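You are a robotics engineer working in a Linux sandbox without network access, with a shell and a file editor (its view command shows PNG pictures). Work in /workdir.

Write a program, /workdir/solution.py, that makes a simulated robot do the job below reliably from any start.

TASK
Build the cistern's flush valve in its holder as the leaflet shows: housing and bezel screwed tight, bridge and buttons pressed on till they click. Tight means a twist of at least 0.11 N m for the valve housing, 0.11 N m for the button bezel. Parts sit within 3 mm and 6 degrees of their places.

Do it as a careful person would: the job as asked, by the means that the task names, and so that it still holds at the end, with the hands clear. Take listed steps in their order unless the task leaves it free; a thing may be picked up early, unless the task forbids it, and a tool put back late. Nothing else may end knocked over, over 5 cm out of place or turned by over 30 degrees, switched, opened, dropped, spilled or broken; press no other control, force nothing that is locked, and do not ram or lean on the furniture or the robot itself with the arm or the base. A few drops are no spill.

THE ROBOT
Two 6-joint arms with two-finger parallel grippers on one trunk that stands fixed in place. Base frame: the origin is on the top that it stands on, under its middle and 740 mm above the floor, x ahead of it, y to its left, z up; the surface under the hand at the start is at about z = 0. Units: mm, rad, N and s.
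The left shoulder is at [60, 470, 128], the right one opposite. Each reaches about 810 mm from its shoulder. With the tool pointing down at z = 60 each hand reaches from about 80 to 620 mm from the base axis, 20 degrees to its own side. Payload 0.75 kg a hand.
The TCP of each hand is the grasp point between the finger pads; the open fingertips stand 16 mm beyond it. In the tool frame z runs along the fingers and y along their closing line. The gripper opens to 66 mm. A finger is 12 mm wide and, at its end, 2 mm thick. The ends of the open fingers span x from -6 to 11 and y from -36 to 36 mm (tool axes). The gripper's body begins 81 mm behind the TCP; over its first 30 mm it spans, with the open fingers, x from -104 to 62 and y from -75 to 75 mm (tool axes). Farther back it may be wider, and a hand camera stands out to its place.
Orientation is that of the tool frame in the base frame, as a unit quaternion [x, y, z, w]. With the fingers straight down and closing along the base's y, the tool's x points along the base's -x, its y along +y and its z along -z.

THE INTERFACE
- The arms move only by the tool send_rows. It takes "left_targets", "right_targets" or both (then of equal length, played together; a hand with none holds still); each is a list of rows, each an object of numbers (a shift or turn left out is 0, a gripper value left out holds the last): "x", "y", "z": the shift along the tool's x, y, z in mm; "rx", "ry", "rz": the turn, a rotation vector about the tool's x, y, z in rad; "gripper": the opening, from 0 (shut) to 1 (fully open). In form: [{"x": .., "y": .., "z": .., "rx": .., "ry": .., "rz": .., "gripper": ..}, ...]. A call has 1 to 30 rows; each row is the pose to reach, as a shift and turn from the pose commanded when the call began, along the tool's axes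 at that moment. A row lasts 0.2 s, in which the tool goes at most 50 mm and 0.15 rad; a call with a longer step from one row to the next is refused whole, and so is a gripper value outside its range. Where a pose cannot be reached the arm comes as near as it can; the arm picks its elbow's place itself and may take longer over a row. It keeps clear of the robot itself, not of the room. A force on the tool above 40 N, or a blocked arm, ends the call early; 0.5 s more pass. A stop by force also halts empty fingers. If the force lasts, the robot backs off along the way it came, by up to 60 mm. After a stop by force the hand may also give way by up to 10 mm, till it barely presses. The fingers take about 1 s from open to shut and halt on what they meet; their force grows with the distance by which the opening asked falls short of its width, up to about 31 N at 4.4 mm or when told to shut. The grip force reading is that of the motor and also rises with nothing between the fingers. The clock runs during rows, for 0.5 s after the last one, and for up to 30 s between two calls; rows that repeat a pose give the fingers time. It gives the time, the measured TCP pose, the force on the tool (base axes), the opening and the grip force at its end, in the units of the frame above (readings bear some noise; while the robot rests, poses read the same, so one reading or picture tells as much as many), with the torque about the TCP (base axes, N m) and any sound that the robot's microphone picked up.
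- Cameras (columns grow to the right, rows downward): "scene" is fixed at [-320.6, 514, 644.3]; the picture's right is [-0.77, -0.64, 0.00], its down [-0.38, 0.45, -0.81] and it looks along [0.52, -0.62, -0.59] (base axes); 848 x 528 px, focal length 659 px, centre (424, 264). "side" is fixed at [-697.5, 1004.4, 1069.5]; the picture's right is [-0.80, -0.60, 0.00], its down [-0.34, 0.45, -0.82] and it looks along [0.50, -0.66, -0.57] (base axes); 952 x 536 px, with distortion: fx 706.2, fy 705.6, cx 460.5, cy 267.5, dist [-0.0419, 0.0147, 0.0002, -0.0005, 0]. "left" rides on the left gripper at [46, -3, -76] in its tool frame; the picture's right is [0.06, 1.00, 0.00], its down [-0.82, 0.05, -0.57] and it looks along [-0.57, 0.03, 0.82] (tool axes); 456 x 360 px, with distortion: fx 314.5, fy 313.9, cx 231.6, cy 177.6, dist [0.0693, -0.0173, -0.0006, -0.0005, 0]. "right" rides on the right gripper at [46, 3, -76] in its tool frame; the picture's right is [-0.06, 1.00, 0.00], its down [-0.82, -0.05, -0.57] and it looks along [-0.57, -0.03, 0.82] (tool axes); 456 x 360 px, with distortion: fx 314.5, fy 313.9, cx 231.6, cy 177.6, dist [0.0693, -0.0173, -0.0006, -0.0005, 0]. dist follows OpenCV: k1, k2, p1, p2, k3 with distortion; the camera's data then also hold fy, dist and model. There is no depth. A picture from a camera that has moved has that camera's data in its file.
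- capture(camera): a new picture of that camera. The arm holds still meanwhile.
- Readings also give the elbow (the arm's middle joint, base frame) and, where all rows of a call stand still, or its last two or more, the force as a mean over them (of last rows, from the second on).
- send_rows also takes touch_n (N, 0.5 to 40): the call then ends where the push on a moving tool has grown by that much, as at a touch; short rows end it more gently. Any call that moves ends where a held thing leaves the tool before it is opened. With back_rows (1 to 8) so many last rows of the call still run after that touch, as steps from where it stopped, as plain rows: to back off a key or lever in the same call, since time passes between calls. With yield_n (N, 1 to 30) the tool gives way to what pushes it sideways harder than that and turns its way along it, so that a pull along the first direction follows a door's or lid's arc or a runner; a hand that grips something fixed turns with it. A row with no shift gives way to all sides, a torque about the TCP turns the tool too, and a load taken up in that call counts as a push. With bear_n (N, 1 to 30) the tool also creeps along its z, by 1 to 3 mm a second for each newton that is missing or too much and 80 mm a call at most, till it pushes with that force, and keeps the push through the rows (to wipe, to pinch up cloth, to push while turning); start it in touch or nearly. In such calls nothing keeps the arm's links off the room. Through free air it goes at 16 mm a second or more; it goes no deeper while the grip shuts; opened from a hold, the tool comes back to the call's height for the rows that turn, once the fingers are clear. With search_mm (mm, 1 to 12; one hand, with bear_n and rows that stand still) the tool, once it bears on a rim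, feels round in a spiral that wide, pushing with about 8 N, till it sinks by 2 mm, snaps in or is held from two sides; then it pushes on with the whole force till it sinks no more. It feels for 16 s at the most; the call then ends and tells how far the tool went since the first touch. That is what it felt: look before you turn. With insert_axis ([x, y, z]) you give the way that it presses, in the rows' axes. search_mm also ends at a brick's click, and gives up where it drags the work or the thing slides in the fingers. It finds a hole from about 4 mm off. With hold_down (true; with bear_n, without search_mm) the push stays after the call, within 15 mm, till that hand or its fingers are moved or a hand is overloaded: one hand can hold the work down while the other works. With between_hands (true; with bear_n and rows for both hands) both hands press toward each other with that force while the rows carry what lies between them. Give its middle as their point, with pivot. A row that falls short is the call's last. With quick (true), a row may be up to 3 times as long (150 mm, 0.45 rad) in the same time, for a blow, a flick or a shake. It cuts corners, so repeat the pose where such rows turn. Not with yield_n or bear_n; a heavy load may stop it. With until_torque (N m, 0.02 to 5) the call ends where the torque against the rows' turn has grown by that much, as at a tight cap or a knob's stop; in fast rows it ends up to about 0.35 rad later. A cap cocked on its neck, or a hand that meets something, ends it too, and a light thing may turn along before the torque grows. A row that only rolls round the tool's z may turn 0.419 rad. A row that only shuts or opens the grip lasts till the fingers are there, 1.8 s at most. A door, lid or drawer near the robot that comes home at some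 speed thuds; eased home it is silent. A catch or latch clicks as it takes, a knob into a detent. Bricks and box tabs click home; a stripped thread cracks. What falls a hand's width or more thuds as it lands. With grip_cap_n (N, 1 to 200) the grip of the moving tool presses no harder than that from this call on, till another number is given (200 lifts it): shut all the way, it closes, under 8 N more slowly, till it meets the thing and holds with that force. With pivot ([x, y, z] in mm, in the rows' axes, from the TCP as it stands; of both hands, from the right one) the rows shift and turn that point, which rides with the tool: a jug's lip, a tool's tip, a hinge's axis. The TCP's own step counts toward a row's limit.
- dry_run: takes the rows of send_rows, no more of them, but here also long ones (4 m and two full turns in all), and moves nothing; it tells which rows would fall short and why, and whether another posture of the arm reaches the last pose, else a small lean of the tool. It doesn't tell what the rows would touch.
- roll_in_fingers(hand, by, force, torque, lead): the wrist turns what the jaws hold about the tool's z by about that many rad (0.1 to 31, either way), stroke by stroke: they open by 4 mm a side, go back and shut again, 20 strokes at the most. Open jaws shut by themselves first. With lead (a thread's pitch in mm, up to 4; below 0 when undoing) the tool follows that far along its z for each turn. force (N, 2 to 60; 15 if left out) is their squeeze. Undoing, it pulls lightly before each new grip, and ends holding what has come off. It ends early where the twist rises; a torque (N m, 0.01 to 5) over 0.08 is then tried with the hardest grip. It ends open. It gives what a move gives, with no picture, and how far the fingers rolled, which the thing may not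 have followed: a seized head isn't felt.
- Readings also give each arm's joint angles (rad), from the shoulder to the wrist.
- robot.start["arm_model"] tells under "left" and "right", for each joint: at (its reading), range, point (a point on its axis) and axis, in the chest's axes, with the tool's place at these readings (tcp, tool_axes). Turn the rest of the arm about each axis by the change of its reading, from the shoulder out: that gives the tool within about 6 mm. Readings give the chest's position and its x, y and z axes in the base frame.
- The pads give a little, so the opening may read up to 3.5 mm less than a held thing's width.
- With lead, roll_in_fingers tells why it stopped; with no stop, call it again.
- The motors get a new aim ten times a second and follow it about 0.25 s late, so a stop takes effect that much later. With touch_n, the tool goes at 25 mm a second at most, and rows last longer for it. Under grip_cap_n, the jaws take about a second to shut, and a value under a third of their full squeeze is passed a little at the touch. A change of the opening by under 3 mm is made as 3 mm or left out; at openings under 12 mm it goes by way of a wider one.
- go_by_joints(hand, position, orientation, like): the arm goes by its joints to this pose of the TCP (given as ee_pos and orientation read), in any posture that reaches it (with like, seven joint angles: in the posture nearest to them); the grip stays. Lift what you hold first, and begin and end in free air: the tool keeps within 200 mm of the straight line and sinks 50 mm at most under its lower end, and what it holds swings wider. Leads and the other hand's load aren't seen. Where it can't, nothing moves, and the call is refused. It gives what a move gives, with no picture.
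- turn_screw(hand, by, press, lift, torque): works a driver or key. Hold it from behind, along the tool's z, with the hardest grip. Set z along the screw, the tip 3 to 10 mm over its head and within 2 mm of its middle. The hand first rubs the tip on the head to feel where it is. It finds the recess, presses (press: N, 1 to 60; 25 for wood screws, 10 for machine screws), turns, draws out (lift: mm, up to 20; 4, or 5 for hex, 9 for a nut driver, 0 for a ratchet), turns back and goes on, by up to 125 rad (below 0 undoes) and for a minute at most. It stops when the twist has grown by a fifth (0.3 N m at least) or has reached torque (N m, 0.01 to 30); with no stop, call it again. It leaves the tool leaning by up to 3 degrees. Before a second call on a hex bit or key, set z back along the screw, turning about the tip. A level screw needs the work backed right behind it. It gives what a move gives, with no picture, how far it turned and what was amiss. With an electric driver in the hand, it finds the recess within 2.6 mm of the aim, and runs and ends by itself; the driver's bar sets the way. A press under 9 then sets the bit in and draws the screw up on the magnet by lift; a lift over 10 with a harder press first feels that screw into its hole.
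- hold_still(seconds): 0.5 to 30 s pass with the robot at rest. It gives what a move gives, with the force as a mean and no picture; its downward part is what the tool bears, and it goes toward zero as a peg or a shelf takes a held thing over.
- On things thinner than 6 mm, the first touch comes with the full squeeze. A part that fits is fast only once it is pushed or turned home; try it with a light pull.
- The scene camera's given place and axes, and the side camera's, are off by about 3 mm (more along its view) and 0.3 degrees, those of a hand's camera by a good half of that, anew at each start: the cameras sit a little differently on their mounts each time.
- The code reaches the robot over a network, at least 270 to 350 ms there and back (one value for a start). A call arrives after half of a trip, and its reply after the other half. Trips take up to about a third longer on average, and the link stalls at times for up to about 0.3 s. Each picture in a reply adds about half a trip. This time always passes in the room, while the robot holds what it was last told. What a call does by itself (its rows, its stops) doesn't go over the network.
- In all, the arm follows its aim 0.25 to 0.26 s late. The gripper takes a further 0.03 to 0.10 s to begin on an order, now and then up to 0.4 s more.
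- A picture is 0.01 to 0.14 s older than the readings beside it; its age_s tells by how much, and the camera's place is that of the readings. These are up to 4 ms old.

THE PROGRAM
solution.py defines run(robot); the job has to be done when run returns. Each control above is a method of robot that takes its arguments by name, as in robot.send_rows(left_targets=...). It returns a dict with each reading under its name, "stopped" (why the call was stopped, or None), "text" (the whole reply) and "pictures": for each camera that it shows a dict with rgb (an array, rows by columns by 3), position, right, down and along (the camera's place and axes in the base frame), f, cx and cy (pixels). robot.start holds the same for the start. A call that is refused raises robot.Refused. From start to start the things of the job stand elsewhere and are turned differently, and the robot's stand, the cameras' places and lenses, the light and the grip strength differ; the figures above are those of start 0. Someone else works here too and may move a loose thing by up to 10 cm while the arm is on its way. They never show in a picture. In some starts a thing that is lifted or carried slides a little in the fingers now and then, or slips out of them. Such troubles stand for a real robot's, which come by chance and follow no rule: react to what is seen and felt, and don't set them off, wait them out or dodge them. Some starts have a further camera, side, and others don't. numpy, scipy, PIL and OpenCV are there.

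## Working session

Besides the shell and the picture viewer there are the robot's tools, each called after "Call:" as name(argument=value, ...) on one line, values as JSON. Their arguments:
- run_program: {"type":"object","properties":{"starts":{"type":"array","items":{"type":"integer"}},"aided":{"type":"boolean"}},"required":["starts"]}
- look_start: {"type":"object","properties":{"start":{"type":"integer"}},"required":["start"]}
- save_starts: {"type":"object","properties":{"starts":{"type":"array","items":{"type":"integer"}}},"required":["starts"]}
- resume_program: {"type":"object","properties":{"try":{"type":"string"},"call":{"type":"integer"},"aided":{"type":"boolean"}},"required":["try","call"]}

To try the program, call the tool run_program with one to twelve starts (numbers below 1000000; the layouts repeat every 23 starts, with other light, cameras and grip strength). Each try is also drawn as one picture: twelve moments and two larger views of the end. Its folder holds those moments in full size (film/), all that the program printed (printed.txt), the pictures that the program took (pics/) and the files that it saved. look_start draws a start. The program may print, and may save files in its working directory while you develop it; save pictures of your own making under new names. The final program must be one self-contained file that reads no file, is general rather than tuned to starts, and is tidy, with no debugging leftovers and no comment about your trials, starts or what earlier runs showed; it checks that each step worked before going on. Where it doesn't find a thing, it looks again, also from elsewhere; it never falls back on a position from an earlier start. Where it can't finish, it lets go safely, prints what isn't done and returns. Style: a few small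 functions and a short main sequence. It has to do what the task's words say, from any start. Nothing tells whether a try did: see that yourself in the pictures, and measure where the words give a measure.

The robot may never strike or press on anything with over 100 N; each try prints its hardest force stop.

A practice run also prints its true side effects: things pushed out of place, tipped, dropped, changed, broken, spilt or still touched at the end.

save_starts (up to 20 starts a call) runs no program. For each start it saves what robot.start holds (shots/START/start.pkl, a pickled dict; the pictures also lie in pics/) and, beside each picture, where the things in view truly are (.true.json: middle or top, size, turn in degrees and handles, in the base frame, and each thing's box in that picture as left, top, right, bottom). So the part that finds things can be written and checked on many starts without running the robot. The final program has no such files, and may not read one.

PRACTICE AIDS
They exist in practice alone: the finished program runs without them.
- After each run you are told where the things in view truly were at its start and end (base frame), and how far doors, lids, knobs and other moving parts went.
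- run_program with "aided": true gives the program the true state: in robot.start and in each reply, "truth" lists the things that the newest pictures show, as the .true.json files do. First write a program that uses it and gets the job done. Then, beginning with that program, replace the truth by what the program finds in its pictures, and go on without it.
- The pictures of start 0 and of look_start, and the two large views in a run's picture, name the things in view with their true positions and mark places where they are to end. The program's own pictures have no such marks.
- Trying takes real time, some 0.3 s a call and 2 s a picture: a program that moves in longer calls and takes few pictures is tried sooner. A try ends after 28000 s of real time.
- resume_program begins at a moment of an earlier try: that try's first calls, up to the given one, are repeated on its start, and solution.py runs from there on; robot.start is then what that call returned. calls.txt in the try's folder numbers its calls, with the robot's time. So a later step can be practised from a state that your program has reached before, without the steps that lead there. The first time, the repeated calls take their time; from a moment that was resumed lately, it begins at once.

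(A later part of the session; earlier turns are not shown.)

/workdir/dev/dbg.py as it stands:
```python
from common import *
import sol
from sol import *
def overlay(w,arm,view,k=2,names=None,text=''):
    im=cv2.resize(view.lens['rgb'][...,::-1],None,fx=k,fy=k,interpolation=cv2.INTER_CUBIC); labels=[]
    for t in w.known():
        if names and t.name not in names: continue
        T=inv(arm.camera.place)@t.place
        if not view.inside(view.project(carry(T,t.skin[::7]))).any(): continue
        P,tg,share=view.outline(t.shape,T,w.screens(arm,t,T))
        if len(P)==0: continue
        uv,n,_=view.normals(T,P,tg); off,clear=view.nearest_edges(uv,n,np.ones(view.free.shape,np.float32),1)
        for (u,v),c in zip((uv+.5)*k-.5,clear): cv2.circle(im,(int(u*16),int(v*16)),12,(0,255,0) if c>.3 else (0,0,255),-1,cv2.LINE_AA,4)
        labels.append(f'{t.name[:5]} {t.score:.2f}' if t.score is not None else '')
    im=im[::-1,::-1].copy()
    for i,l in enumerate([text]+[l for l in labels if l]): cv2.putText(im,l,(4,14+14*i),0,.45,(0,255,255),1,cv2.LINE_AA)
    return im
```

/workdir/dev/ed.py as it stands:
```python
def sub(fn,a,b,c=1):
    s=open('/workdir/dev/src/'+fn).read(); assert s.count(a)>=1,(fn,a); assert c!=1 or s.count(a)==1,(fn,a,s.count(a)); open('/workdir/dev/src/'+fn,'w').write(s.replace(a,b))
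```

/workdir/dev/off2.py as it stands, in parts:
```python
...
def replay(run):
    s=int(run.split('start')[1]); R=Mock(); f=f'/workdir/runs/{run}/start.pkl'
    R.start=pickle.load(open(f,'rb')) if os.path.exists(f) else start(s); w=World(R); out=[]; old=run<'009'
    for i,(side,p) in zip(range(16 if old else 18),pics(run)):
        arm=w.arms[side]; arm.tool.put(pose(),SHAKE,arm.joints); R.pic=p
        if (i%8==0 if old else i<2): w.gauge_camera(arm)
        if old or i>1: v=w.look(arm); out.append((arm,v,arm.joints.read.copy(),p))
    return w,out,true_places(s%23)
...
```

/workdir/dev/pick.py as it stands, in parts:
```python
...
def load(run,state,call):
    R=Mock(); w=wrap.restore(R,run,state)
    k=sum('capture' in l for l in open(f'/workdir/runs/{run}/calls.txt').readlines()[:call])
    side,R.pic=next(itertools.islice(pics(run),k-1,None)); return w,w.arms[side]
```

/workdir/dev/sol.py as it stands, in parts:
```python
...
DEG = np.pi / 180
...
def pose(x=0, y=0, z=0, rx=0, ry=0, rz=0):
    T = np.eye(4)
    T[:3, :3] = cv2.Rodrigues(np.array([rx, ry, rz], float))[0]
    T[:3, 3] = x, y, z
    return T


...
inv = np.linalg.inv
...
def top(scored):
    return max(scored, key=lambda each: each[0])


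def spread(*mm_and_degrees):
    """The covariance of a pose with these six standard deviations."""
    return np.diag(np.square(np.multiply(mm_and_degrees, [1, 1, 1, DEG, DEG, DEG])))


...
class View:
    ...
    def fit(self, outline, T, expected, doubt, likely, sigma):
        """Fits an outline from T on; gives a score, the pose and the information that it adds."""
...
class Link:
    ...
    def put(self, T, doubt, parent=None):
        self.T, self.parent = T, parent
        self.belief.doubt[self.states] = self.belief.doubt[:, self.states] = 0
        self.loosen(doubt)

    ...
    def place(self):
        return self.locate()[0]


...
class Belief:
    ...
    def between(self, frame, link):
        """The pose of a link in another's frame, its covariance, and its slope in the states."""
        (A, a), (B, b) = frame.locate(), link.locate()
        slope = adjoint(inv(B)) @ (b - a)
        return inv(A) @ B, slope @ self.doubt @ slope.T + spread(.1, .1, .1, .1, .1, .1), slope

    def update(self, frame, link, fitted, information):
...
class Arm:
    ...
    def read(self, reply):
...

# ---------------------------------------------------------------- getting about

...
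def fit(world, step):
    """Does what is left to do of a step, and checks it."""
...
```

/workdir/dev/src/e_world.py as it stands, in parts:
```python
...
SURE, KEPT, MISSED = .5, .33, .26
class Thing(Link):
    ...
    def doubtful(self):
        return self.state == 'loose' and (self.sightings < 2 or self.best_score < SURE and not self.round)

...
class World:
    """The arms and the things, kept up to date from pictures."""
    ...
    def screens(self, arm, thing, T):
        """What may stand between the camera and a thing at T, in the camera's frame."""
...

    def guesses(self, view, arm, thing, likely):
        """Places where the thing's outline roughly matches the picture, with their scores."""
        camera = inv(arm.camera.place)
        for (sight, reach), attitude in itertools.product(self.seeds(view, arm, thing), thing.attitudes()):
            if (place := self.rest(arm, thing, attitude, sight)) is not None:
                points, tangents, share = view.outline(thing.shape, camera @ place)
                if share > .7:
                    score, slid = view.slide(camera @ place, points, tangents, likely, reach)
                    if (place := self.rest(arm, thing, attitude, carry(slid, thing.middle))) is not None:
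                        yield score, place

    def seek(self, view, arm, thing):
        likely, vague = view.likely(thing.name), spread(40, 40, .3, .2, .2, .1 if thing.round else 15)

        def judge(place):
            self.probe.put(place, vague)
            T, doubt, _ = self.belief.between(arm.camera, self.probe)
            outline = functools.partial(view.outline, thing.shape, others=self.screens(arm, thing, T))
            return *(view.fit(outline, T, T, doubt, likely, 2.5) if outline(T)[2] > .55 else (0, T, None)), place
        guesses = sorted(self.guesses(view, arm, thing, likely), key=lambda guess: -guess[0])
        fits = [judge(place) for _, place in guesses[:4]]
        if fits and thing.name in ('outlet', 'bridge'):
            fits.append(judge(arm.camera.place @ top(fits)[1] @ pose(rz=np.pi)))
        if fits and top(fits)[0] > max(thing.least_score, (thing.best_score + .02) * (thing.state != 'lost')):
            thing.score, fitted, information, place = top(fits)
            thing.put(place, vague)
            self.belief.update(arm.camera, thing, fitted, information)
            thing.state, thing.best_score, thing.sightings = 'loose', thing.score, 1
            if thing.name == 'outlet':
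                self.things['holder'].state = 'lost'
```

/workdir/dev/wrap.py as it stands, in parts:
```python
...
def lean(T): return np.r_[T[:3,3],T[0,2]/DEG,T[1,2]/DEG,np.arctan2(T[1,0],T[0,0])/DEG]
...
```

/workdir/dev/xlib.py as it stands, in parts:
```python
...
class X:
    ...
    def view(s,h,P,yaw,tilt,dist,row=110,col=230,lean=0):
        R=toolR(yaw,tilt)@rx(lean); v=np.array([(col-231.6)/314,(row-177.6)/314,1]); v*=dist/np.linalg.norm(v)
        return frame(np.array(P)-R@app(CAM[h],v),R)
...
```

```bash
cd /workdir/dev; cat src/g_steps.py; cat t12.py; cat sc.sh; cat t11.py
```

```text
# ---------------------------------------------------------------- the steps and their grips

HOVER, THREAD, STROKE, TIGHT, TOUCH = 18, 6, 100 * DEG, .17, 6


@dataclasses.dataclass
class Step:
    """A part is held across `width` with the fingertips at the height `tips`. It goes to `x` on the
    outlet, meets its guide with its foot at the height `entry` and comes to rest at `seat`."""
    name: str
    width: float
    tips: float
    x: float
    entry: float
    seat: float
    joint: str = 'loose'
    pressed: tuple = None                    # where the fingertips press it: x, z and their opening
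    middle: float = 0                        # where along its x it is held
    turns: tuple = tuple(range(0, 360, 15))  # how the hand may be turned on it, in degrees
    flat: tuple = None                       # the width and middle of a grip on a button's flat side
    berth: float = 0                         # how far along x it keeps from its neighbour on the way down
    skew: float = 0                          # how far the closing fingers turn it, in degrees
    shift: float = 0                         # where along its y it is held
    spot: np.ndarray = None                  # a place on the table to go to instead of the outlet

    @property
    def opening(self):
        return min(self.width + (18 if self.spot is None else 14) + .35 * abs(self.skew), OPEN)

    def hold(self, turn, tilt, skew=0):
        """The tool's pose on the part."""
        grip = pose(self.middle * (1 - abs(skew) / 70), self.shift, self.tips + 4, rz=turn * DEG)
        return pose(rz=skew * DEG) @ grip @ pose(ry=np.pi - tilt * DEG) @ inv(PADS)

    def goal(self, world, z=0):
        """The part's pose so high above its seat."""
        base = world.things['outlet'].place if self.spot is None else self.spot
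        return base @ pose(self.x, 0, self.seat + z)

    def hover(self, world):
        """The part's pose before it is lowered."""
        return self.goal(world, self.entry - self.seat + HOVER) @ pose(self.berth)

    def stopover(self, spot, **grip):
        """A move of the part to a place on the table."""
        return dataclasses.replace(self, x=0, entry=0, seat=0, joint='loose', spot=spot, **grip)

    def grips(self):
        """The grips that will do for a stopover."""
        yield {}
        if self.flat:
            yield dict(middle=2 * self.middle)
            for shift, skew in itertools.product((0, 8, -8), (0, 18, -18, 35, -35)):
                yield dict(width=self.flat[0], middle=self.flat[1], turns=(90, 270), skew=skew, shift=shift)


STEPS = [Step('seal', 17.6, 7, 0, 78, 38.3, 'snug', (0, 3.1, 26)),
         Step('piston', 15, 69, 0, 78, 56.5),
         Step('housing', 58.2, 93, 0, 144, 44.3, 'screw'),
         Step('tube', 24.5, 92, 54, 57, 38),
         Step('float', 31.4, 20, -52, 159, 78),
         Step('collar', 19.4, 4, -52, 159, 114.3),
         Step('bridge', 49.7, 14, 0, 159, 140.3, 'click', (0, 11.6, 55)),
         Step('first rod', 12.9, 32, -10, 174, 152.3),
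         Step('second rod', 12.9, 32, 10, 174, 152.3),
         Step('bezel', 55, 30, 0, 197, 168.3, 'screw'),
         Step('small button', 40.8, 14, 0, 206, 196.3, 'click', (-10, 21.1, 22), -5, (0, 180), (17.3, -12)),
         Step('large button', 41.6, 14.5, 0, 206, 196.3, 'click', (10, 21.5, 22), 6, (0, 180), (23.4, 9), 3)]


def best_turn(arm, gap, turns, poses, width, need, shunned=()):
    """The turn about the part's axis that gives the hand room and leaves its wrist straightest, and its cost."""
    best, width = (np.inf, None), min(width, OPEN)
    level = [turn for turn in turns if abs(poses(turn)[0][2, 1]) < .15]
    for cost, turn in sorted((abs(arm.solve(poses(turn)[0])[5]), turn) for turn in level):
        if cost < best[0] and all(map(arm.reaches, poses(turn))):
            failures = sum(norm(twist(inv(T) @ poses(turn)[0]) / np.repeat([30, .6], 3)) < 1 for T in shunned)
            room = min(20 if failures < 2 else 10 / failures, *(gap(T, width, None) for T in poses(turn)))
            if room >= need and (cost := cost + 20 / room - 1) < best[0] and arm.may_descend(poses(turn)[0], width, 2 * need - 6):
                best = cost, turn
    return best


def choose_grip(world, moves, start, need):
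    """The best way to take a part at `start` with this much room, for the first of these moves that it suits:
    its cost, the move, the arm, and the tool's pose on the part when taking and when setting it."""
    step, best = moves[0], None
    thing, least = world.things[step.name], np.inf
    gap = room_for(world, world.arms[0], [thing], False, start[:2, 3])
    most = 12 if step.joint == 'click' else 16 if step.spot is None else 32
    for tilt, arm in itertools.product(sorted(range(-most, most + 1, 4), key=abs), world.arms):
        reaching = abs(tilt) / 5 + norm((start - arm.shoulder)[:2, 3]) / 150
        for turns in [] if reaching > least else [step.turns] if thing.round else zip(step.turns):
            taking, first = best_turn(arm, gap, turns, lambda a: [pose(z=z) @ start @ step.hold(a, tilt, step.skew) for z in (0, 45)],
                                      step.opening, need, thing.shunned)
            for move in moves if reaching + taking < least else []:
                setting, second = best_turn(arm, gap, turns, lambda a: [T @ step.hold(a, tilt) for T in (move.goal(world), move.hover(world))],
                                            step.width + 8, 1.5 if step.spot is None else 20)
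                if reaching + taking + setting < least:
                    least = reaching + taking + setting
                    best = least, move, arm, step.hold(first, tilt, step.skew), step.hold(second, tilt)
                    break
    return best


def free_spots(world, thing):
    """Places on the table for a part, near the holder and on the part's side of it."""
    outlet = world.things['outlet'].place
    taken = np.vstack([world.fixed] + [carry(each.place, each.skin) for each in world.known() if each is not thing])
    spots = [xy for xy in itertools.product(range(-10, 240, 40), range(-320, 321, 40))
             if norm(taken - [*xy, 0]).min() > 35 + norm(thing.skin[:, :2]).max()]
    spots.sort(key=lambda xy: norm(np.subtract(xy, [150, np.clip(thing.place[1, 3], -80, 80)])))
    return [pose(*xy, rz=twist(outlet)[5] + yaw * DEG) for xy in spots[:12] for yaw in (0, 60, -60)[:3 - 2 * thing.round]]


def plan(world, step):
    """The next move of a part and its grip: to its place, or to a spot from where a hand can take it there."""
    thing = world.things[step.name]

    @functools.cache
    def spots():
        onward = [(choose_grip(world, [step], spot, 20), spot) for spot in free_spots(world, thing)]
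        return [spot for _, spot in sorted((each for each in onward if each[0]), key=lambda each: each[0][0])]

    def choices():
        yield [step]
        for grip in step.grips():
            yield [step.stopover(spot, **grip) for spot in spots()]
    for need in (6, 4, 1.5):
        for moves in choices():
            if grip := moves and choose_grip(world, moves, thing.place, need):
                return grip[1:]
    raise Trouble(f'no hand can get at the {step.name}')


# ---------------------------------------------------------------- taking and setting

def creep(arm, goal, point, end, pace=7, push=TOUCH, until=lambda left: False):
    """Lowers the tool towards goal() till it is `end` above it, steering a point of the tool onto
    the goal's vertical. What it meets it presses with up to `push`; gives the height that is left."""
    halts = [arm.halts] * 2
    for _ in range(40):
        T, G = arm.tool.place @ pose(*point), goal() @ pose(*point)
        left = T[2, 3] - G[2, 3]
        if left < end + 1 or arm.push > push or norm(arm.aside) > 9 or until(left) or arm.halts > halts[0] + 7:
            break
        way, rise = twist(inv(T) @ pose(z=left) @ G), 1.5 if halts[-1] > halts[-2] else -min(pace, left - end)
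        if arm.push > TOUCH and left < 4:
            arm.bear(min(arm.push + pace, push + 3), np.clip((G - T)[:2, 3], -2.5, 2.5))
        else:
            arm.line(pose(z=rise) @ T @ pose(*way * .7) @ pose(*-point))
        halts.append(arm.halts)
    return left


def steady(arm, goal, point, within=1.2):
    """Corrects the tool sideways till a point of it is this near the goal's vertical."""
    height = carry(arm.tool.place, point)[2]
    for _ in range(6):
        T, G = arm.tool.place @ pose(*point), goal() @ pose(*point)
        way = twist(inv(T) @ pose(z=max(height, T[2, 3]) - G[2, 3]) @ G)
        if norm((T - G)[:2, 3]) < within and norm(way[3:]) < 1.2 * within * DEG or arm.push > 7 or norm(arm.aside) > 4:
            return
        arm.line(T @ pose(*way * .7) @ pose(*-point))


def grasp(world, arm, thing, step, taking):
    """Shuts the fingers on a part, which centres it between them."""
    arm.grip(0)
    if not -5 < arm.width - step.width < 4 + abs(step.skew) / 2:
        raise Trouble(f'the fingers have missed the {thing.name}')
    if thing.name in RACKED and not thing.parent and thing.place[2, 3] > 4:
        world.fixed = np.vstack([world.fixed, carry(thing.place, skin([ring(33, -8, 0), ring(9, 0, 15)], 12))])
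    x, _, z, _, pitch, yaw = twist(inv(arm.tool.place @ PADS) @ thing.place @ taking @ PADS)
    lever = adjoint(thing.hold @ PADS)
    thing.play = lever @ spread(1.5, .3, 1.5, .5, 2, .1 if thing.round else 2) @ lever.T
    thing.put(PADS @ pose(x, 0, z, 0, pitch, 0 if thing.round else yaw) @ inv(thing.hold @ PADS), thing.play, arm.tool)
    thing.state, thing.width, thing.shunned, arm.load = 'held', step.width, [], thing


def confirm(world, arm, thing, seen_at, may_be_hidden=True):
    """Looks whether a part still is where it was seen."""
    world.look(arm)
    if not (may_be_hidden if thing.score is None else thing.score > MISSED):
        thing.state = 'lost'
    change = twist(inv(seen_at) @ thing.place)
    if thing.state == 'lost' or norm(change[:3]) > 15 or norm(change[3:]) > 15 * DEG:
        raise Trouble(f'the {thing.name} is not where it was')


def take(world, arm, step, taking):
    """Comes down over a part, making sure on the way that it is still there, and grips it."""
    thing, seen_at = world.things[step.name], world.things[step.name].place
    arm.halts = 0
    thing.shunned.append(seen_at @ taking)

    def goal():
        T = thing.place @ taking
        return pose(*arm.outward(T) * min(1.2 * arm.halts, 9)) @ T
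    clear = carry(seen_at, thing.skin)[:, 2].max() - carry(goal(), TIPS)[2]
    watch(world, world.other(arm), step.entry, seen_at)
    travel(world, arm, pose(z=clear + 30) @ goal(), OPEN)
    confirm(world, arm, thing, seen_at, may_be_hidden=False)
    arm.grip(step.opening)
    for height in clear + 8, 0:
        left = creep(arm, goal, TIPS, height, 11)
        if left > height + 5:
            raise Trouble(f'the fingers do not get down to the {thing.name}')
        confirm(world, arm, thing, seen_at)
        if height:
            steady(arm, goal, TIPS)
    if left < -2:
        arm.line(goal())
    grasp(world, arm, thing, step, taking)


def look_at_load(world, arm, cameras):
    """Finds anew how the part sits in the fingers, as it may have slid."""
    for wide in (1, 12):
        arm.load.loosen(wide * arm.load.play)
        if world.sees(arm.load, cameras):
            return


def bring(world, arm, step):
    """Lifts the held part and carries it over its place."""
    hover = step.hover(world)
    x, y, z = (hover - arm.load.place)[:3, 3]
    arm.line(pose(z=z if np.hypot(x, y) < 10 else 45) @ arm.tool.place, step=8)
    look_at_load(world, arm, [arm])
    travel(world, arm, hover @ inv(arm.load.T))
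    if step.spot is None:
        watch(world, world.other(arm), step.entry)


def lower(world, arm, step):
    """Lines the held part up with its place and lowers it till it is home."""
    thing, depth, arm.clicked = arm.load, step.entry - step.seat, False

    def goal():
        return step.goal(world) @ pose(berth) @ inv(thing.T)

    def ends(left):
        caught = left > depth - 2.5 and arm.push > 7 and step.joint != 'snug'
        return caught or arm.clicked and step.joint == 'click' or left < 1.5 and arm.push > 3 and step.joint == 'loose'
    for _ in range(4):
        for height, berth in ((10, step.berth), (5, 0)):
            look_at_load(world, arm, [arm, world.other(arm)])
            creep(arm, goal, thing.T[:3, 3], depth + height, 6)
        steady(arm, goal, thing.T[:3, 3], 1)
        left = creep(arm, goal, thing.T[:3, 3], -4, 7, {'screw': 6, 'click': 9, 'loose': 13, 'snug': 25}[step.joint], ends)
        if left < {'click': 6, 'snug': depth - 10}.get(step.joint, 2.5):
            return
        arm.ease()
        arm.line(pose(z=8) @ arm.tool.place)
    raise Trouble(f'the {thing.name} does not go into its place')


def leave(world, arm, step):
    """Notes that the part is out of the fingers and should be in its place."""
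    thing, outlet = arm.load, world.things['outlet']
    doubt = spread(1, 1, 2.5, 1.5, 1.5, .1 if thing.round else 2)
    if step.spot is None:
        thing.put(pose(step.x, 0, max(step.seat, thing.place[2, 3] * (step.joint == 'snug'))), doubt, outlet)
        outlet.loosen(spread(.4, .4, .1, .2, .2, 2))
    else:
        thing.put(step.spot, spread(3, 3, .5, .3, .3, .1 if thing.round else 5))
    thing.state, arm.load = 'set' if thing.parent else 'loose', None


def let_go(world, arm, step):
    arm.ease()
    leave(world, arm, step)
    arm.grip(arm.width + 13)
    withdraw(arm, world.things[step.name])


def withdraw(arm, thing):
    """Raises the fingertips clear of a part."""
    rise = carry(thing.place, thing.skin)[:, 2].max() + 22 - carry(arm.tool.place, TIPS)[2]
    arm.line(pose(z=max(rise, 5)) @ arm.tool.place, step=8)


def check(world, step, low, high, degrees=6):
    """Makes sure by eye that a part stands on its place, within these heights over its seat; gives its height."""
    thing = world.things[step.name]
    if not world.sees(thing, world.arms):
        thing.loosen(spread(3, 3, 8, 4, 4, .1 if thing.round else 5))
        if not world.sees(thing, world.arms):
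            thing.state = 'set' if thing.fast else 'lost'
            raise Trouble(f'the {thing.name} is not seen in its place')
    x, y, z, *turn = twist(inv(step.goal(world)) @ thing.place)
    if np.hypot(x, y) > 3 or not low < z < high or norm(np.array(turn[:3 - thing.round])) > degrees * DEG:
        thing.state = 'set' if thing.fast else 'loose'
        raise Trouble(f'the {thing.name} does not sit in its place')
    return z


# ---------------------------------------------------------------- screwing and pressing

def stroke(arm, idling):
    """Turns the gripped part, in small steps once it resists; tells whether it has got tight."""
    idle = np.clip(np.median(idling), .03, .1)
    twists = [arm.roll(STROKE, until_torque=.08)]
    felt = arm.reply['stopped']
    idling += [] if felt else twists
    while len(twists) < 14 and (max(twists[-2:]) > idle + .06 or felt and len(twists) < 7):
        twists.append(arm.roll(3 * DEG))
        if min(twists[-2:]) > idle + TIGHT:
            return True
    return False


def screw(world, step):
    """Screws a part down stroke by stroke, the fingers beside the float's rod. The hand bears
    down a little, which keeps the outlet between the holder's pegs."""
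    thing, idling = world.things[step.name], [.04]

    def grip(turn, z=0):
        sunk = np.clip(thing.T[2, 3] - step.seat, -THREAD, 0)
        return step.goal(world, sunk + z + step.tips + TIP) @ pose(rz=turn + STROKE / 2) @ pose(ry=np.pi)
    arm, turn = min(itertools.product(world.arms, (0, np.pi)), key=lambda choice: (
        not choice[0].reaches(grip(choice[1], 22)), norm((choice[0].tool.place - thing.place)[:2, 3]),
        abs(choice[0].solve(grip(choice[1]))[5] + STROKE / 2)))
    watch(world, world.other(arm), step.entry)
    travel(world, arm, grip(turn, 26), OPEN)
    for _ in range(22):
        steady(arm, lambda: grip(turn), TIPS)
        creep(arm, lambda: grip(turn), TIPS, 1, 10)
        arm.grip(0, 25)
        arm.bear(5)
        rolled, tight = arm.joints.read[5], stroke(arm, idling)
        arm.ease()
        arm.grip(OPEN)
        thing.loosen(spread(.2, .2, 1.5, .3, .3, .1))
        world.things['outlet'].loosen(spread(.4, .4, .1, .1, .1, 2))
        world.look(world.other(arm))
        if tight:
            return withdraw(arm, thing)
        arm.roll(rolled - arm.joints.read[5], .35)
    raise Trouble(f'the {thing.name} does not get tight')


def press(world, arm, step):
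    """Presses a part home with the lower edges of the spread fingertips."""
    thing, (x, z, width) = world.things[step.name], step.pressed
    edge = carry(PADS, [-np.clip(100 * thing.hold[2, 0], -5, 5), 0, 4])

    def goal():
        return step.goal(world) @ pose(*[x, 0, z] - carry(thing.hold, edge)) @ thing.hold
    arm.grip(width)
    creep(arm, goal, edge, thing.T[2, 3] - step.seat + 10, 10)
    steady(arm, goal, edge)
    creep(arm, goal, edge, -8, 6, 29, lambda _: arm.clicked)
    arm.ease()
    thing.put(thing.T @ pose(z=step.seat - thing.T[2, 3]), spread(1, 1, 3, 1, 1, .1 if thing.round else 3), thing.parent)
    withdraw(arm, thing)
    if step.joint == 'click' and not arm.clicked:
        raise Trouble(f'the {thing.name} has not clicked')


# ---------------------------------------------------------------- the job

def fit(world, step):
    """Does what is left to do of a step, and checks it."""
    thing, outlet = world.things[step.name], world.things['outlet']
    find(world, outlet)
    outlet.state = 'set'
    for arm in world.arms:
        arm.holder_y = outlet.place[1, 3]
    while thing.state != 'set':
        find(world, thing)
        move, arm, taking, thing.hold = plan(world, step)
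        take(world, arm, move, taking)
        bring(world, arm, move)
        lower(world, arm, move)
        let_go(world, arm, move)
    arm = min(world.arms, key=lambda arm: norm((arm.tool.place - thing.place)[:2, 3]))
    if step.joint == 'screw':
        check(world, step, -THREAD - 3, 3)
        thing.fast = True
        screw(world, step)
    elif step.joint == 'click' and not arm.clicked:
        check(world, step, -3, 8, 3.5)
        press(world, arm, step)
    elif step.joint == 'snug' and check(world, step, -3, step.entry - step.seat) > 1.2:
        press(world, arm, step)
    thing.fast, sunk = step.joint != 'loose', THREAD * (step.joint == 'screw')
    check(world, step, -sunk - 3, -sunk + 2.5)


def put_down(world, arm, step):
    """Sets the held part on a free spot of the table."""
    gap = room_for(world, arm)
    for spot, turn in itertools.product(free_spots(world, arm.load), (0, 60, -60, 120, -120, 180)):
        move = step.stopover(spot @ pose(rz=turn * DEG))
        if arm.reaches(T := move.spot @ inv(arm.load.T)) and gap(T, OPEN) > 15:
            bring(world, arm, move)
            lower(world, arm, move)
            return let_go(world, arm, move)
    raise Trouble(f'there is no room to put the {step.name} down')


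def recover(world, step):
    """Frees the hands after a mishap."""
    thing = world.things[step.name]
    if thing.state == 'loose':
        thing.loosen(spread(3, 3, .1, .1, .1, .1 if thing.round else 5))
    for arm in world.arms:
        if arm.has_lost_load():
            T = thing.place
            leave(world, arm, step)
            if norm((T - thing.place)[:2, 3]) > 8:
                thing.put(T, SHAKE)
                thing.state = 'lost'
        arm.ease()
        if not arm.load:
            arm.grip(arm.width + 13)
        arm.line(above(arm, arm.tool.place, arm.tool.place[2, 3] + 30))
        if arm.load and norm((thing.place - step.goal(world))[:2, 3]) < 10:
            bring(world, arm, step)
        if arm.load:
            put_down(world, arm, step)


def attempt(world, step):
    """Tries a step several times; tells whether it is done."""
    for tries in range(7):
        try:
            if tries:
                recover(world, step)
            if tries < 6:
                fit(world, step)
                return True
        except Trouble as trouble:
            print(f'Fitting the {step.name}: {trouble}.')
    return False


def look_round(world):
    """Takes the hands back from the leaflet and looks the table over."""
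    for arm in world.arms:
        back = [arm.solve(arm.polar(bearing, *PARKED[1:])) for bearing in (abs(arm.joints.read[0]) / DEG, PARKED[0])]
        with contextlib.suppress(Trouble):
            arm.follow(joint_path([arm.joints.read, *back]), width=OPEN)
        world.gauge_camera(arm)
    for arm in world.arms:
        with contextlib.suppress(Trouble):
            survey(world, arm)


def stand_clear(world, arm):
    """Sets down what the hand still holds, right where it is, and takes the hand away."""
    if arm.load:
        floor = pose(z=-arm.load.place[2, 3]) @ arm.tool.place
        creep(arm, lambda: floor, TIPS, -3, 11)
        arm.load = None
        arm.grip(OPEN)
    park(world, arm)


def run(robot):
    world = World(robot)
    look_round(world)
    undone = [step.name for step in itertools.dropwhile(lambda step: attempt(world, step), STEPS)]
    for arm in world.arms:
        with contextlib.suppress(Trouble):
            stand_clear(world, arm)
    print(f"Not done: {', '.join(undone)}." if undone else 'The flush valve is built.')
import sys
from off2 import *
from wrap import lean
fit0=View.fit; seek0=World.seek; cur=[None]
def seek(w,view,arm,thing):
    if thing.name=='outlet': cur[0]=(w,arm,thing); print('\nseek',arm.side,thing.state,thing.score and round(thing.score,2),[w.rest(arm,thing,pose(),s)[:2,3].round() if w.rest(arm,thing,pose(),s) is not None else None for s,r in w.seeds(view,arm,thing)],end=' ')
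    try: seek0(w,view,arm,thing)
    finally: cur[0]=None
def fit(v,o,T,*a):
    r=fit0(v,o,T,*a)
    if cur[0]:
        w,arm,t=cur[0]; print(f'{r[0]:.2f}',int(lean(arm.camera.place@T)[5]),lean(arm.camera.place@r[1]).round().astype(int)[[0,1,5]],end=';')
    return r
World.seek=seek; View.fit=fit
for run in sys.argv[1:]: replay(run); print()
export OMP_NUM_THREADS=1; cd /workdir/dev; L=${@:-$(ls sv | sed 's/.pkl//')}; L=$(echo $L | tr ' ' '\n'); (python t7.py o1.pkl $(echo "$L" | sed -n '1~2p') > o1.txt &  python t7.py o2.pkl $(echo "$L" | sed -n '2~2p') > o2.txt; wait); cat o1.txt o2.txt; python t8.py
from pick import *
w,a=load('033_start94',1069,1044); t=w.things['small button']; a.width=38; t.hold=STEPS[10].hold(180,0)
t.put(inv(t.hold),t.play,a.tool); t.state='held'; a.load=t; look_at_load(w,a,[a]); print(t.score,wrap.lean(inv(w.things['outlet'].place)@t.place))
w,a=load('033_start102',433,436); t=w.things['bridge']; w.look(a); print(t.score,t.sightings,wrap.lean(inv(w.things['outlet'].place)@t.place))
fit0=View.fit
def fit(v,o,T,*k):
    r=fit0(v,o,T,*k); print(round(r[0],2),round(o(T)[2],2),wrap.lean(inv(w.things['outlet'].place)@a.camera.place@T),wrap.lean(inv(w.things['outlet'].place)@a.camera.place@r[1])); return r
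View.fit=fit
w,a=load('033_start102',433,436); w.look(a)
```

```bash
cd /workdir/dev; cat t7.py t8.py off2.py; cat ed.py; cat full.sh sm.sh; export OMP_NUM_THREADS=1; python t12.py 008_start20
```

```text
"""scores of true and false seek candidates"""
import sys
from off2 import *
rec=[]
fit0=View.fit; seek0=World.seek; cur=[None]
def seek(w,view,arm,thing):
    cur[0]=(w,arm,thing)
    try: seek0(w,view,arm,thing)
    finally: cur[0]=None
def fit(v,*a):
    r=fit0(v,*a)
    if cur[0]:
        w,arm,t=cur[0]; P=arm.camera.place@r[1]; key='rod' if 'rod' in t.name else t.name.split()[0]
        d=min(norm((carry(T,t.middle)-carry(P,t.middle))[:2]) for n,T in cur[1] if key in n)
        rec.append((t.name,r[0],d,cur[2]))
    return r
World.seek=seek; View.fit=fit
for run in sys.argv[2:]:
    cur[1:]=true_places(int(run.split('start')[1])%23),run
    w,out,W=replay(run)
    print(run,[round(float(t.best_score),2) for t in w.things.values() if not t.round],' '.join(f'{n[:5]}:{t.sightings}{err(t,W).round().astype(int).tolist() if t.state!="lost" else "LOST"}'.replace(' ','') for n,t in w.things.items() if t.state=='lost' or t.sightings<2 or norm(err(t,W))>12),flush=True)
pickle.dump(rec,open(sys.argv[1],'wb'))
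import pickle,numpy as np
rec=pickle.load(open('o1.pkl','rb'))+pickle.load(open('o2.pkl','rb'))
for n in sorted({r[0] for r in rec}):
    best={}
    for m,s,d,run in rec:
        if m==n and d<30: best[run]=max(best.get(run,0),s)
    print(n,'true',np.round(sorted(best.values())[:5],2),'false',np.round(sorted(s for m,s,d,run in rec if m==n and d>=30)[-5:],2))
"""replays a run's survey; gives (world, [(arm, view, camera place)])"""
import sys,time
from common import *
import sol
from sol import *
from off1 import Mock,true_places,err
def pics(run):
    for f in sorted(glob.glob(f'/workdir/runs/{run}/pics/*t.png'),key=lambda f:int(f.split('/')[-1].split('_')[0])):
        if '/000_' in f: continue
        p=json.load(open(f[:-3]+'json')); p['rgb']=cv2.imread(f)[...,::-1]; yield f.endswith('right.png'),p
def replay(run):
    s=int(run.split('start')[1]); R=Mock(); f=f'/workdir/runs/{run}/start.pkl'
    R.start=pickle.load(open(f,'rb')) if os.path.exists(f) else start(s); w=World(R); out=[]; old=run<'009'
    for i,(side,p) in zip(range(16 if old else 18),pics(run)):
        arm=w.arms[side]; arm.tool.put(pose(),SHAKE,arm.joints); R.pic=p
        if (i%8==0 if old else i<2): w.gauge_camera(arm)
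        if old or i>1: v=w.look(arm); out.append((arm,v,arm.joints.read.copy(),p))
    return w,out,true_places(s%23)
if __name__=='__main__':
  for run in sys.argv[1:]:
    w,out,W=replay(run); R=w.robot
    for o in (w,*w.arms): o.robot=None
    pickle.dump((w,[(a,q,p) for a,v,q,p in out],W),open(f'sv/{run}.pkl','wb'))
    print(run,' '.join(f'{n[:5]}:{t.sightings}{err(t,W).round().astype(int).tolist() if t.state!="lost" else "LOST"}'.replace(' ','') for n,t in w.things.items() if t.state=='lost' or t.sightings<2 or norm(err(t,W))>12),flush=True)
def sub(fn,a,b,c=1):
    s=open('/workdir/dev/src/'+fn).read(); assert s.count(a)>=1,(fn,a); assert c!=1 or s.count(a)==1,(fn,a,s.count(a)); open('/workdir/dev/src/'+fn,'w').write(s.replace(a,b))
#!/bin/sh
cat > /workdir/solution.py <<F
import sys; sys.path.insert(0,'/workdir/dev')
import wrap, sol
def run(robot):
    wrap.main(robot, sol.run)
F
#!/bin/sh
for d in /workdir/runs/$1*; do echo "== $(basename $d) $(grep -E '^> fit' $d/log.txt | sed -E 's/> fit (....)[a-z ]* #([0-9]+).*/\1\2/' | tr '\n' ' ')"; grep -E '^Fitting|^Not |^The flush|Error|real time|stopped in|thud|crack' $d/log.txt | grep -v 'torque' | cut -c1-170 | uniq -c | sed -E 's/ +/ /g'; done

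seek left lost None [array([176., 447.]), None, None, None, None, None] 
seek left lost None [array([ 58., 275.]), None, array([162., 415.]), array([252., 189.]), None, array([361., 220.])] 0.19 -59 [241 142 -61];0.11 -30 [264 146 -26];0.15 165 [240 142 159];0.13 -45 [264 148 -49];0.11 118 [241 144 117];
seek left lost None [array([ 30., 273.]), array([131., -65.]), array([ 77., 279.]), array([115., 370.]), array([88., 13.]), array([164.,  12.])] 0.41 105 [115 -51 104];0.40 -14 [115 -51 -23];0.42 75 [115 -51  79];0.41 90 [115 -50  93];0.41 -101 [115 -49 -99];
seek left loose 0.39 [array([157., -24.]), None, None, array([ 60., 364.]), array([71., 15.]), array([  9., -62.])] 0.13 -59 [108 -51 -55];0.15 -30 [115 -29 -30];0.16 -45 [114 -29 -45];0.14 -14 [115 -36 -16];0.16 134 [114 -29 130];
seek left loose 0.36 [array([241., 147.]), None, None, array([84.,  0.]), array([ 21., -92.]), None] 0.14 150 [ 99 -11 150];0.15 -30 [ 98 -10 -33];
seek left loose 0.38 [None, array([ 106., -220.]), array([185.,  -1.]), array([ 149., -125.]), array([254., 134.]), array([104.,  25.])] 0.15 -45 [163  -8 -44];0.14 45 [163  -9  50];0.14 59 [163  -8  62];0.12 -30 [165  -8 -33];0.12 135 [163  -8 136];
seek left loose 0.36 [None, None, array([-37.,  23.]), array([ 358., -139.]), array([14., 42.]), None] 0.13 -59 [ 381 -170  -58];0.15 -30 [ 382 -170  -26];0.12 -45 [ 381 -171  -45];0.12 -75 [ 381 -171  -74];0.12 154 [ 384 -172  154];
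seek left loose None [array([123., 127.]), None, array([270., 181.]), None, array([334., -64.]), array([167., 178.])] 0.22 119 [ 326 -105  120];0.17 -75 [ 322 -100  -78];0.16 -59 [337 -55 -56];0.20 -90 [ 325 -103  -84];0.16 -59 [ 326 -106  -58];
seek right loose None [array([ 228., -397.]), array([ 158., -305.]), None, array([ 177., -256.]), None, None] 0.14 180 [ 225 -392  180];0.13 -165 [ 225 -391 -165];0.13 165 [ 223 -391  166];0.15 75 [ 224 -395   75];0.15 -105 [ 224 -396 -105];
seek right loose None [array([ 189., -319.]), array([ 118., -287.]), None, array([ 378., -225.]), None, array([ 158., -285.])] 0.19 90 [ 383 -176   91];0.18 135 [ 385 -180  136];0.17 119 [ 386 -178  119];0.18 105 [ 384 -180  102];0.15 -88 [ 383 -175  -85];
seek right loose 0.41 [array([148., -95.]), array([ 191., -289.]), array([126., -27.]), array([ 358., -190.]), array([ 177., -237.]), array([ 167., -158.])] 0.21 -104 [ 372 -161 -108];0.20 105 [ 371 -160  105];0.19 -59 [ 370 -158  -47];0.19 -45 [ 370 -158  -45];0.17 71 [ 372 -161   64];
seek right loose 0.38 [array([  32., -188.]), array([155., -97.]), array([ 94., -75.]), None, array([ 155., -315.]), None] 0.20 -59 [   8 -158  -63];0.17 -75 [  16 -155  -73];0.16 119 [  25 -154  118];0.13 165 [108 -89 164];0.16 117 [   8 -158  118];
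seek right loose 0.46 [array([111., -71.]), None, array([ 121., -127.]), array([ 147., -206.]), array([146.,  -8.]), None] 0.15 -135 [  68 -159 -135];0.14 -149 [  72 -168 -150];0.14 75 [113 -96  78];0.13 59 [116 -79  60];0.11 44 [  67 -160   43];
seek right loose 0.43 [array([157., -97.]), None, array([ 373., -222.]), None, array([317., -93.]), array([196., -50.])] 0.19 -90 [351 -83 -80];0.14 90 [340 -57  91];0.18 59 [351 -84  60];0.12 135 [341 -59 134];
seek right loose 0.44 [None, array([166., -88.]), None, None, array([ 138., -126.]), array([ 39., -50.])] 0.14 165 [ 46 -43 166];0.14 -59 [ 37 -41 -61];0.14 135 [ 37 -38 134];0.12 119 [ 37 -41 119];
seek right loose None [array([ 208., -228.]), array([ 156., -126.]), array([ 377., -213.]), array([ 215., -272.]), array([ 187., -157.]), array([ 326., -101.])] 0.19 59 [ 392 -182   63];0.20 150 [ 389 -182  148];0.21 75 [ 387 -180   71];0.17 105 [ 370 -172  110];0.16 -108 [ 387 -180 -111];
```

```bash
cd /workdir/dev; cat > t13.py <<'E'
import sys
from off2 import *
from wrap import lean
seek0=World.seek; n=[0]; ims=[]
def seek(w,view,arm,thing):
    seek0(w,view,arm,thing)
    if thing.name==sys.argv[2] and thing.state!='lost' and thing.score:
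        likely=view.likely(thing.name); out=[];out2=[]
        t0=time.time()
        for a in range(0,360,10):
            w.probe.put(thing.place@pose(rz=a*DEG),spread(3,3,.3,.2,.2,6))
            T,doubt,_=w.belief.between(arm.camera,w.probe)
            outline=functools.partial(view.outline,thing.shape,others=w.screens(arm,thing,T))
            r=view.fit(outline,T,T,doubt,likely,4)
            out.append((round(float(r[0]),2),int(lean(arm.camera.place@r[1])[5]),round(float(outline(T)[2]),2)))
        print(arm.side,round(time.time()-t0,1),sorted(out)[::-1][:7])
        ims.append(view.lens['rgb'])
World.seek=seek
w,out,W=replay(sys.argv[1]); print([lean(T) for n,T in W if sys.argv[2] in n])
cv2.imwrite('m.png',np.vstack([np.hstack(ims[:3]),np.hstack(ims[3:6])])[...,::-1])
E
export OMP_NUM_THREADS=1; python t13.py 008_start20 outlet
```

```text
left 3.0 [(0.51, -91, 0.81), (0.5, -91, 0.78), (0.42, 99, 0.8), (0.42, 79, 0.81), (0.42, -84, 0.81), (0.41, 114, 0.8), (0.41, 113, 0.8)]
left 3.2 [(0.5, -90, 0.75), (0.39, 114, 0.78), (0.39, 80, 0.78), (0.39, -98, 0.75), (0.38, 116, 0.79), (0.38, 100, 0.77), (0.38, -81, 0.77)]
left 2.8 [(0.52, -90, 0.89), (0.52, -90, 0.85), (0.45, -89, 0.92), (0.38, -146, 0.72), (0.37, 151, 0.77), (0.37, 78, 0.84), (0.37, -135, 0.72)]
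left 3.9 [(0.52, -90, 0.95), (0.4, -95, 0.95), (0.38, -82, 0.95), (0.37, 97, 0.92), (0.37, 95, 0.92), (0.37, 79, 0.92), (0.36, 110, 0.92)]
left 3.8 [(0.53, -90, 0.95), (0.4, -97, 0.95), (0.38, 100, 0.96), (0.38, 92, 0.96), (0.37, 116, 0.96), (0.37, 107, 0.96), (0.37, -83, 0.95)]
right 3.8 [(0.6, -89, 0.9), (0.6, -89, 0.9), (0.6, -89, 0.9), (0.42, -13, 0.79), (0.41, 20, 0.8), (0.41, 13, 0.79), (0.41, 4, 0.79)]
right 3.9 [(0.6, -89, 0.92), (0.6, -89, 0.92), (0.6, -89, 0.91), (0.41, 78, 0.95), (0.4, -105, 0.92), (0.39, 109, 0.95), (0.39, -73, 0.91)]
right 3.3 [(0.63, -90, 0.73), (0.62, -90, 0.74), (0.47, -149, 0.59), (0.46, 140, 0.59), (0.46, 129, 0.59), (0.46, 117, 0.59), (0.46, 111, 0.59)]
right 4.1 [(0.64, -90, 0.95), (0.49, 26, 0.75), (0.49, 18, 0.75), (0.49, 12, 0.75), (0.48, 179, 0.8), (0.48, 3, 0.76), (0.48, -9, 0.75)]
right 4.3 [(0.66, -90, 0.97), (0.47, -96, 0.97), (0.46, 0, 0.89), (0.46, -84, 0.98), (0.45, 9, 0.9), (0.45, -10, 0.88), (0.44, 154, 0.93)]
[array([130. , -49.4,   0. ,   0. ,   0. , -90. ])]
```

View /workdir/dev/m.png

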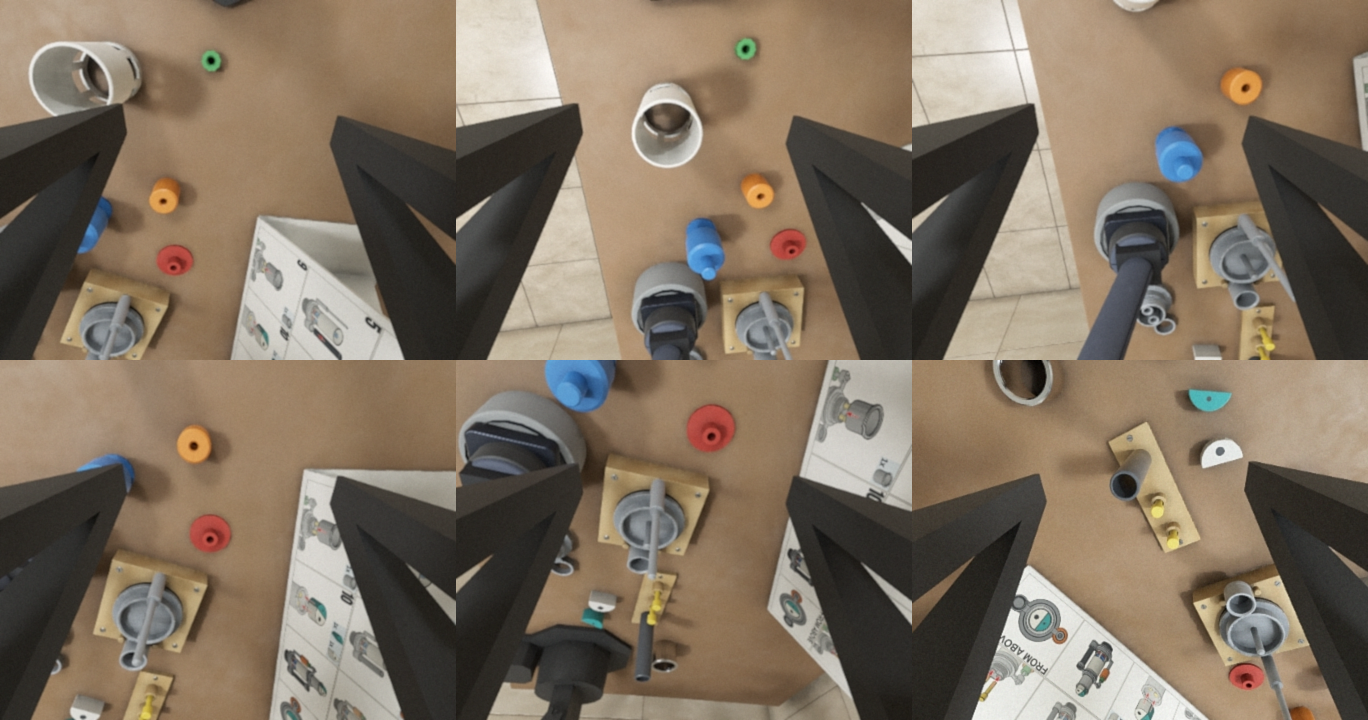

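```bash
cd /workdir/dev; cat > e1.py <<'E'
from ed import sub
s=open('src/e_world.py').read()
a=s.index("    def seek(self, view, arm, thing):"); b=s.index("# ---------------------------------------------------------------- getting about")
new='''    def adopt(self, view, arm, thing, places, least_score):
        """Moves a thing to the one of these places that fits the picture best, if it fits well enough."""
        likely, vague = view.likely(thing.name), spread(40, 40, .3, .2, .2, .1 if thing.round else 15)
        fits = []
        for place in places:
            self.probe.put(place, vague)
            T, doubt, _ = self.belief.between(arm.camera, self.probe)
            outline = functools.partial(view.outline, thing.shape, others=self.screens(arm, thing, T))
            if outline(T)[2] > .55:
                fits.append((*view.fit(outline, T, T, doubt, likely, 2.5), place))
        if fits and top(fits)[0] > least_score:
            thing.score, fitted, information, place = top(fits)
            thing.put(place, vague)
            self.belief.update(arm.camera, thing, fitted, information)
            thing.state, thing.best_score, thing.sightings = 'loose', thing.score, 1
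            if thing.name == 'outlet':
                self.things['holder'].state = 'lost'

    def seek(self, view, arm, thing):
        """Looks for a thing anywhere in the picture; the nearly round ones are then tried in every turn."""
        guesses = sorted(self.guesses(view, arm, thing), key=lambda guess: -guess[0])
        rival = 0 if thing.state == 'lost' else thing.best_score + .02
        self.adopt(view, arm, thing, [place for _, place in guesses[:4]], max(thing.least_score, rival))
        if thing.name in ('outlet', 'bridge') and thing.state == 'loose' and thing.score:
            turned = [thing.place @ pose(rz=turn * DEG) for turn in range(6, 360, 6)]
            self.adopt(view, arm, thing, turned, max(thing.least_score, thing.score + .04))


'''
open('src/e_world.py','w').write(s[:a]+new+s[b:])
sub('e_world.py','''    def guesses(self, view, arm, thing, likely):
        """Places where the thing's outline roughly matches the picture, with their scores."""
        camera = inv(arm.camera.place)''','''    def guesses(self, view, arm, thing):
        """Places where the thing's outline roughly matches the picture, with their scores."""
        camera, likely = inv(arm.camera.place), view.likely(thing.name)''')
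sub('e_world.py',"return self.state == 'loose' and (self.sightings < 2 or self.best_score < SURE and not self.round)",
"""if self.round:
            return self.state == 'loose' and self.sightings < 2
        return self.state == 'loose' and (self.sightings < 3 or self.best_score < SURE)""")
E
python e1.py; sh mk.sh; export OMP_NUM_THREADS=1; python t11.py | head -2; time sh sc.sh
```

```text
0.48218618746915454 [ 206.7 -133.9   43.7   -0.9    1.2  -47.8]
0.6626141094927226 1 [ 202.6 -123.6    1.3   -0.2    0.    -1.9]
008_start1 [0.78, 0.65, 0.66, 0.75, 0.71] 
008_start14 [0.77, 0.68, 0.66, 0.76, 0.81] 
008_start20 [0.77, 0.46, 0.62, 0.76, 0.73] holde:10[3,-1,180] outle:10[3,-2,170]
008_start3 [0.82, 0.61, 0.57, 0.77, 0.74] 
008_start6 [0.8, 0.63, 0.6, 0.7, 0.77] 
027_start1 [0.78, 0.67, 0.66, 0.72, 0.68] 
027_start3 [0.82, 0.6, 0.56, 0.76, 0.75] 
028_start46 [0.77, 0.64, 0.56, 0.65, 0.75] 
028_start52 [0.81, 0.66, 0.64, 0.73, 0.74] 
028_start54 [0.74, 0.64, 0.69, 0.79, 0.74] 
028_start58 [0.75, 0.58, 0.62, 0.75, 0.79] housi:1[2,-3,0]
028_start60 [0.81, 0.66, 0.65, 0.74, 0.78] 
028_start66 [0.74, 0.64, 0.62, 0.75, 0.76] secon:1[2,-1,0]
008_start10 [0.78, 0.56, 0.53, 0.7, 0.67] 
008_start2 [0.77, 0.64, 0.63, 0.77, 0.8] small:1[-1,-1,0]
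008_start21 [0.75, 0.58, 0.49, 0.63, 0.64] small:1[0,1,0]
008_start4 [0.75, 0.65, 0.63, 0.77, 0.71] small:1[-3,0,0]
008_start8 [0.73, 0.61, 0.6, 0.75, 0.63] 
027_start2 [0.78, 0.64, 0.66, 0.76, 0.86] small:1[0,1,0]
027_start8 [0.73, 0.61, 0.65, 0.76, 0.6] 
028_start51 [0.73, 0.59, 0.62, 0.76, 0.78] 
028_start53 [0.76, 0.62, 0.62, 0.79, 0.76] housi:1[3,0,0]
028_start56 [0.8, 0.63, 0.65, 0.84, 0.74] housi:1[-4,-2,0] colla:1[-5,-3,0]
028_start59 [0.76, 0.65, 0.62, 0.79, 0.71] 
028_start65 [0.71, 0.58, 0.57, 0.71, 0.77] small:1[-1,-2,0]
028_start67 [0.8, 0.67, 0.65, 0.8, 0.65] small:1[2,1,0]
bezel true [0.55 0.6  0.6  0.61 0.61] false [0.25 0.26 0.31 0.33 0.63]
bridge true [0.46 0.46 0.48 0.48 0.48] false [0.26 0.27 0.29 0.29 0.31]
collar true [0.53 0.59 0.59 0.6  0.62] false [0.19 0.19 0.21 0.22 0.22]
first rod true [0.47 0.51 0.52 0.52 0.52] false [0.16]
float true [0.67 0.69 0.71 0.72 0.73] false [0.3  0.31 0.31 0.34 0.34]
housing true [0.54 0.59 0.61 0.62 0.62] false [0.27 0.28 0.33 0.34 0.37]
large button true [0.58 0.62 0.63 0.64 0.66] false [0.49 0.49 0.49 0.49 0.53]
outlet true [0.35 0.41 0.42 0.43 0.44] false [0.47 0.47 0.47 0.48 0.55]
piston true [0.54 0.54 0.56 0.56 0.6 ] false [0.05 0.11 0.12 0.15]
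seal true [0.57 0.63 0.64 0.66 0.66] false [0.11 0.65 0.65 0.65 0.65]
second rod true [0.4  0.43 0.46 0.47 0.47] false [0.16]
small button true [0.6  0.63 0.63 0.64 0.64] false [0.35 0.35 0.35 0.36 0.36]
tube true [0.59 0.6  0.6  0.61 0.61] false [0.39 0.4  0.43 0.43 0.46]Traceback (most recent call last):
  File "/workdir/dev/e1.py", line 3, in <module>
    a=s.index("    def seek(self, view, arm, thing):"); b=s.index("# ---------------------------------------------------------------- getting about")
                                                          ~~~~~~~^^^^^^^^^^^^^^^^^^^^^^^^^^^^^^^^^^^^^^^^^^^^^^^^^^^^^^^^^^^^^^^^^^^^^^^^^^^^^^^^^^^^
ValueError: substring not found

real	7m55.381s
user	15m0.385s
sys	0m2.421s
```

```bash
cd /workdir/dev; python - <<'E'
import pickle
rec=pickle.load(open('o1.pkl','rb'))+pickle.load(open('o2.pkl','rb'))
for r in rec:
    if r[2]>=30 and r[1]>.38 and r[0] in('outlet','bezel','seal'): print(r[0],round(r[1],2),round(r[2]),r[3])
E
sed -i 's/; b=s.index("# ---.*getting about")/; b=len(s)/' e1.py; python e1.py && python - <<'E'
s=open('/workdir/dev/src/e_world.py').read().rstrip()+'\n'; open('/workdir/dev/src/e_world.py','w').write(s)
E
cat mk.sh; sh mk.sh; export OMP_NUM_THREADS=1; python t11.py | head -2; time python off2.py 008_start20
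```

```text
bezel 0.63 30 008_start20
outlet 0.39 31 008_start3
outlet 0.45 38 027_start1
outlet 0.47 38 027_start1
outlet 0.41 37 027_start1
outlet 0.41 40 027_start1
outlet 0.48 32 028_start46
outlet 0.47 30 028_start46
outlet 0.42 41 028_start54
outlet 0.4 39 028_start54
outlet 0.55 32 028_start60
outlet 0.45 37 028_start60
outlet 0.43 32 028_start60
outlet 0.44 34 028_start60
outlet 0.43 36 028_start60
outlet 0.47 32 028_start66
outlet 0.44 36 027_start2
outlet 0.41 38 027_start2
outlet 0.47 34 027_start2
outlet 0.43 34 027_start2
outlet 0.44 41 027_start8
outlet 0.42 39 027_start8
outlet 0.43 33 028_start53
seal 0.65 31 028_start53
seal 0.65 31 028_start53
seal 0.65 31 028_start53
seal 0.65 31 028_start53
outlet 0.4 38 028_start65
#!/bin/sh
cd /workdir/dev && cat src/*.py > sol.py
0.48218618746915454 [ 206.7 -133.9   43.7   -0.9    1.2  -47.8]
0.6626507521786634 1 [ 202.6 -123.6    1.2   -0.2    0.1   -1.9]
008_start20 
real	1m17.568s
user	1m17.152s
sys	0m0.324s
```

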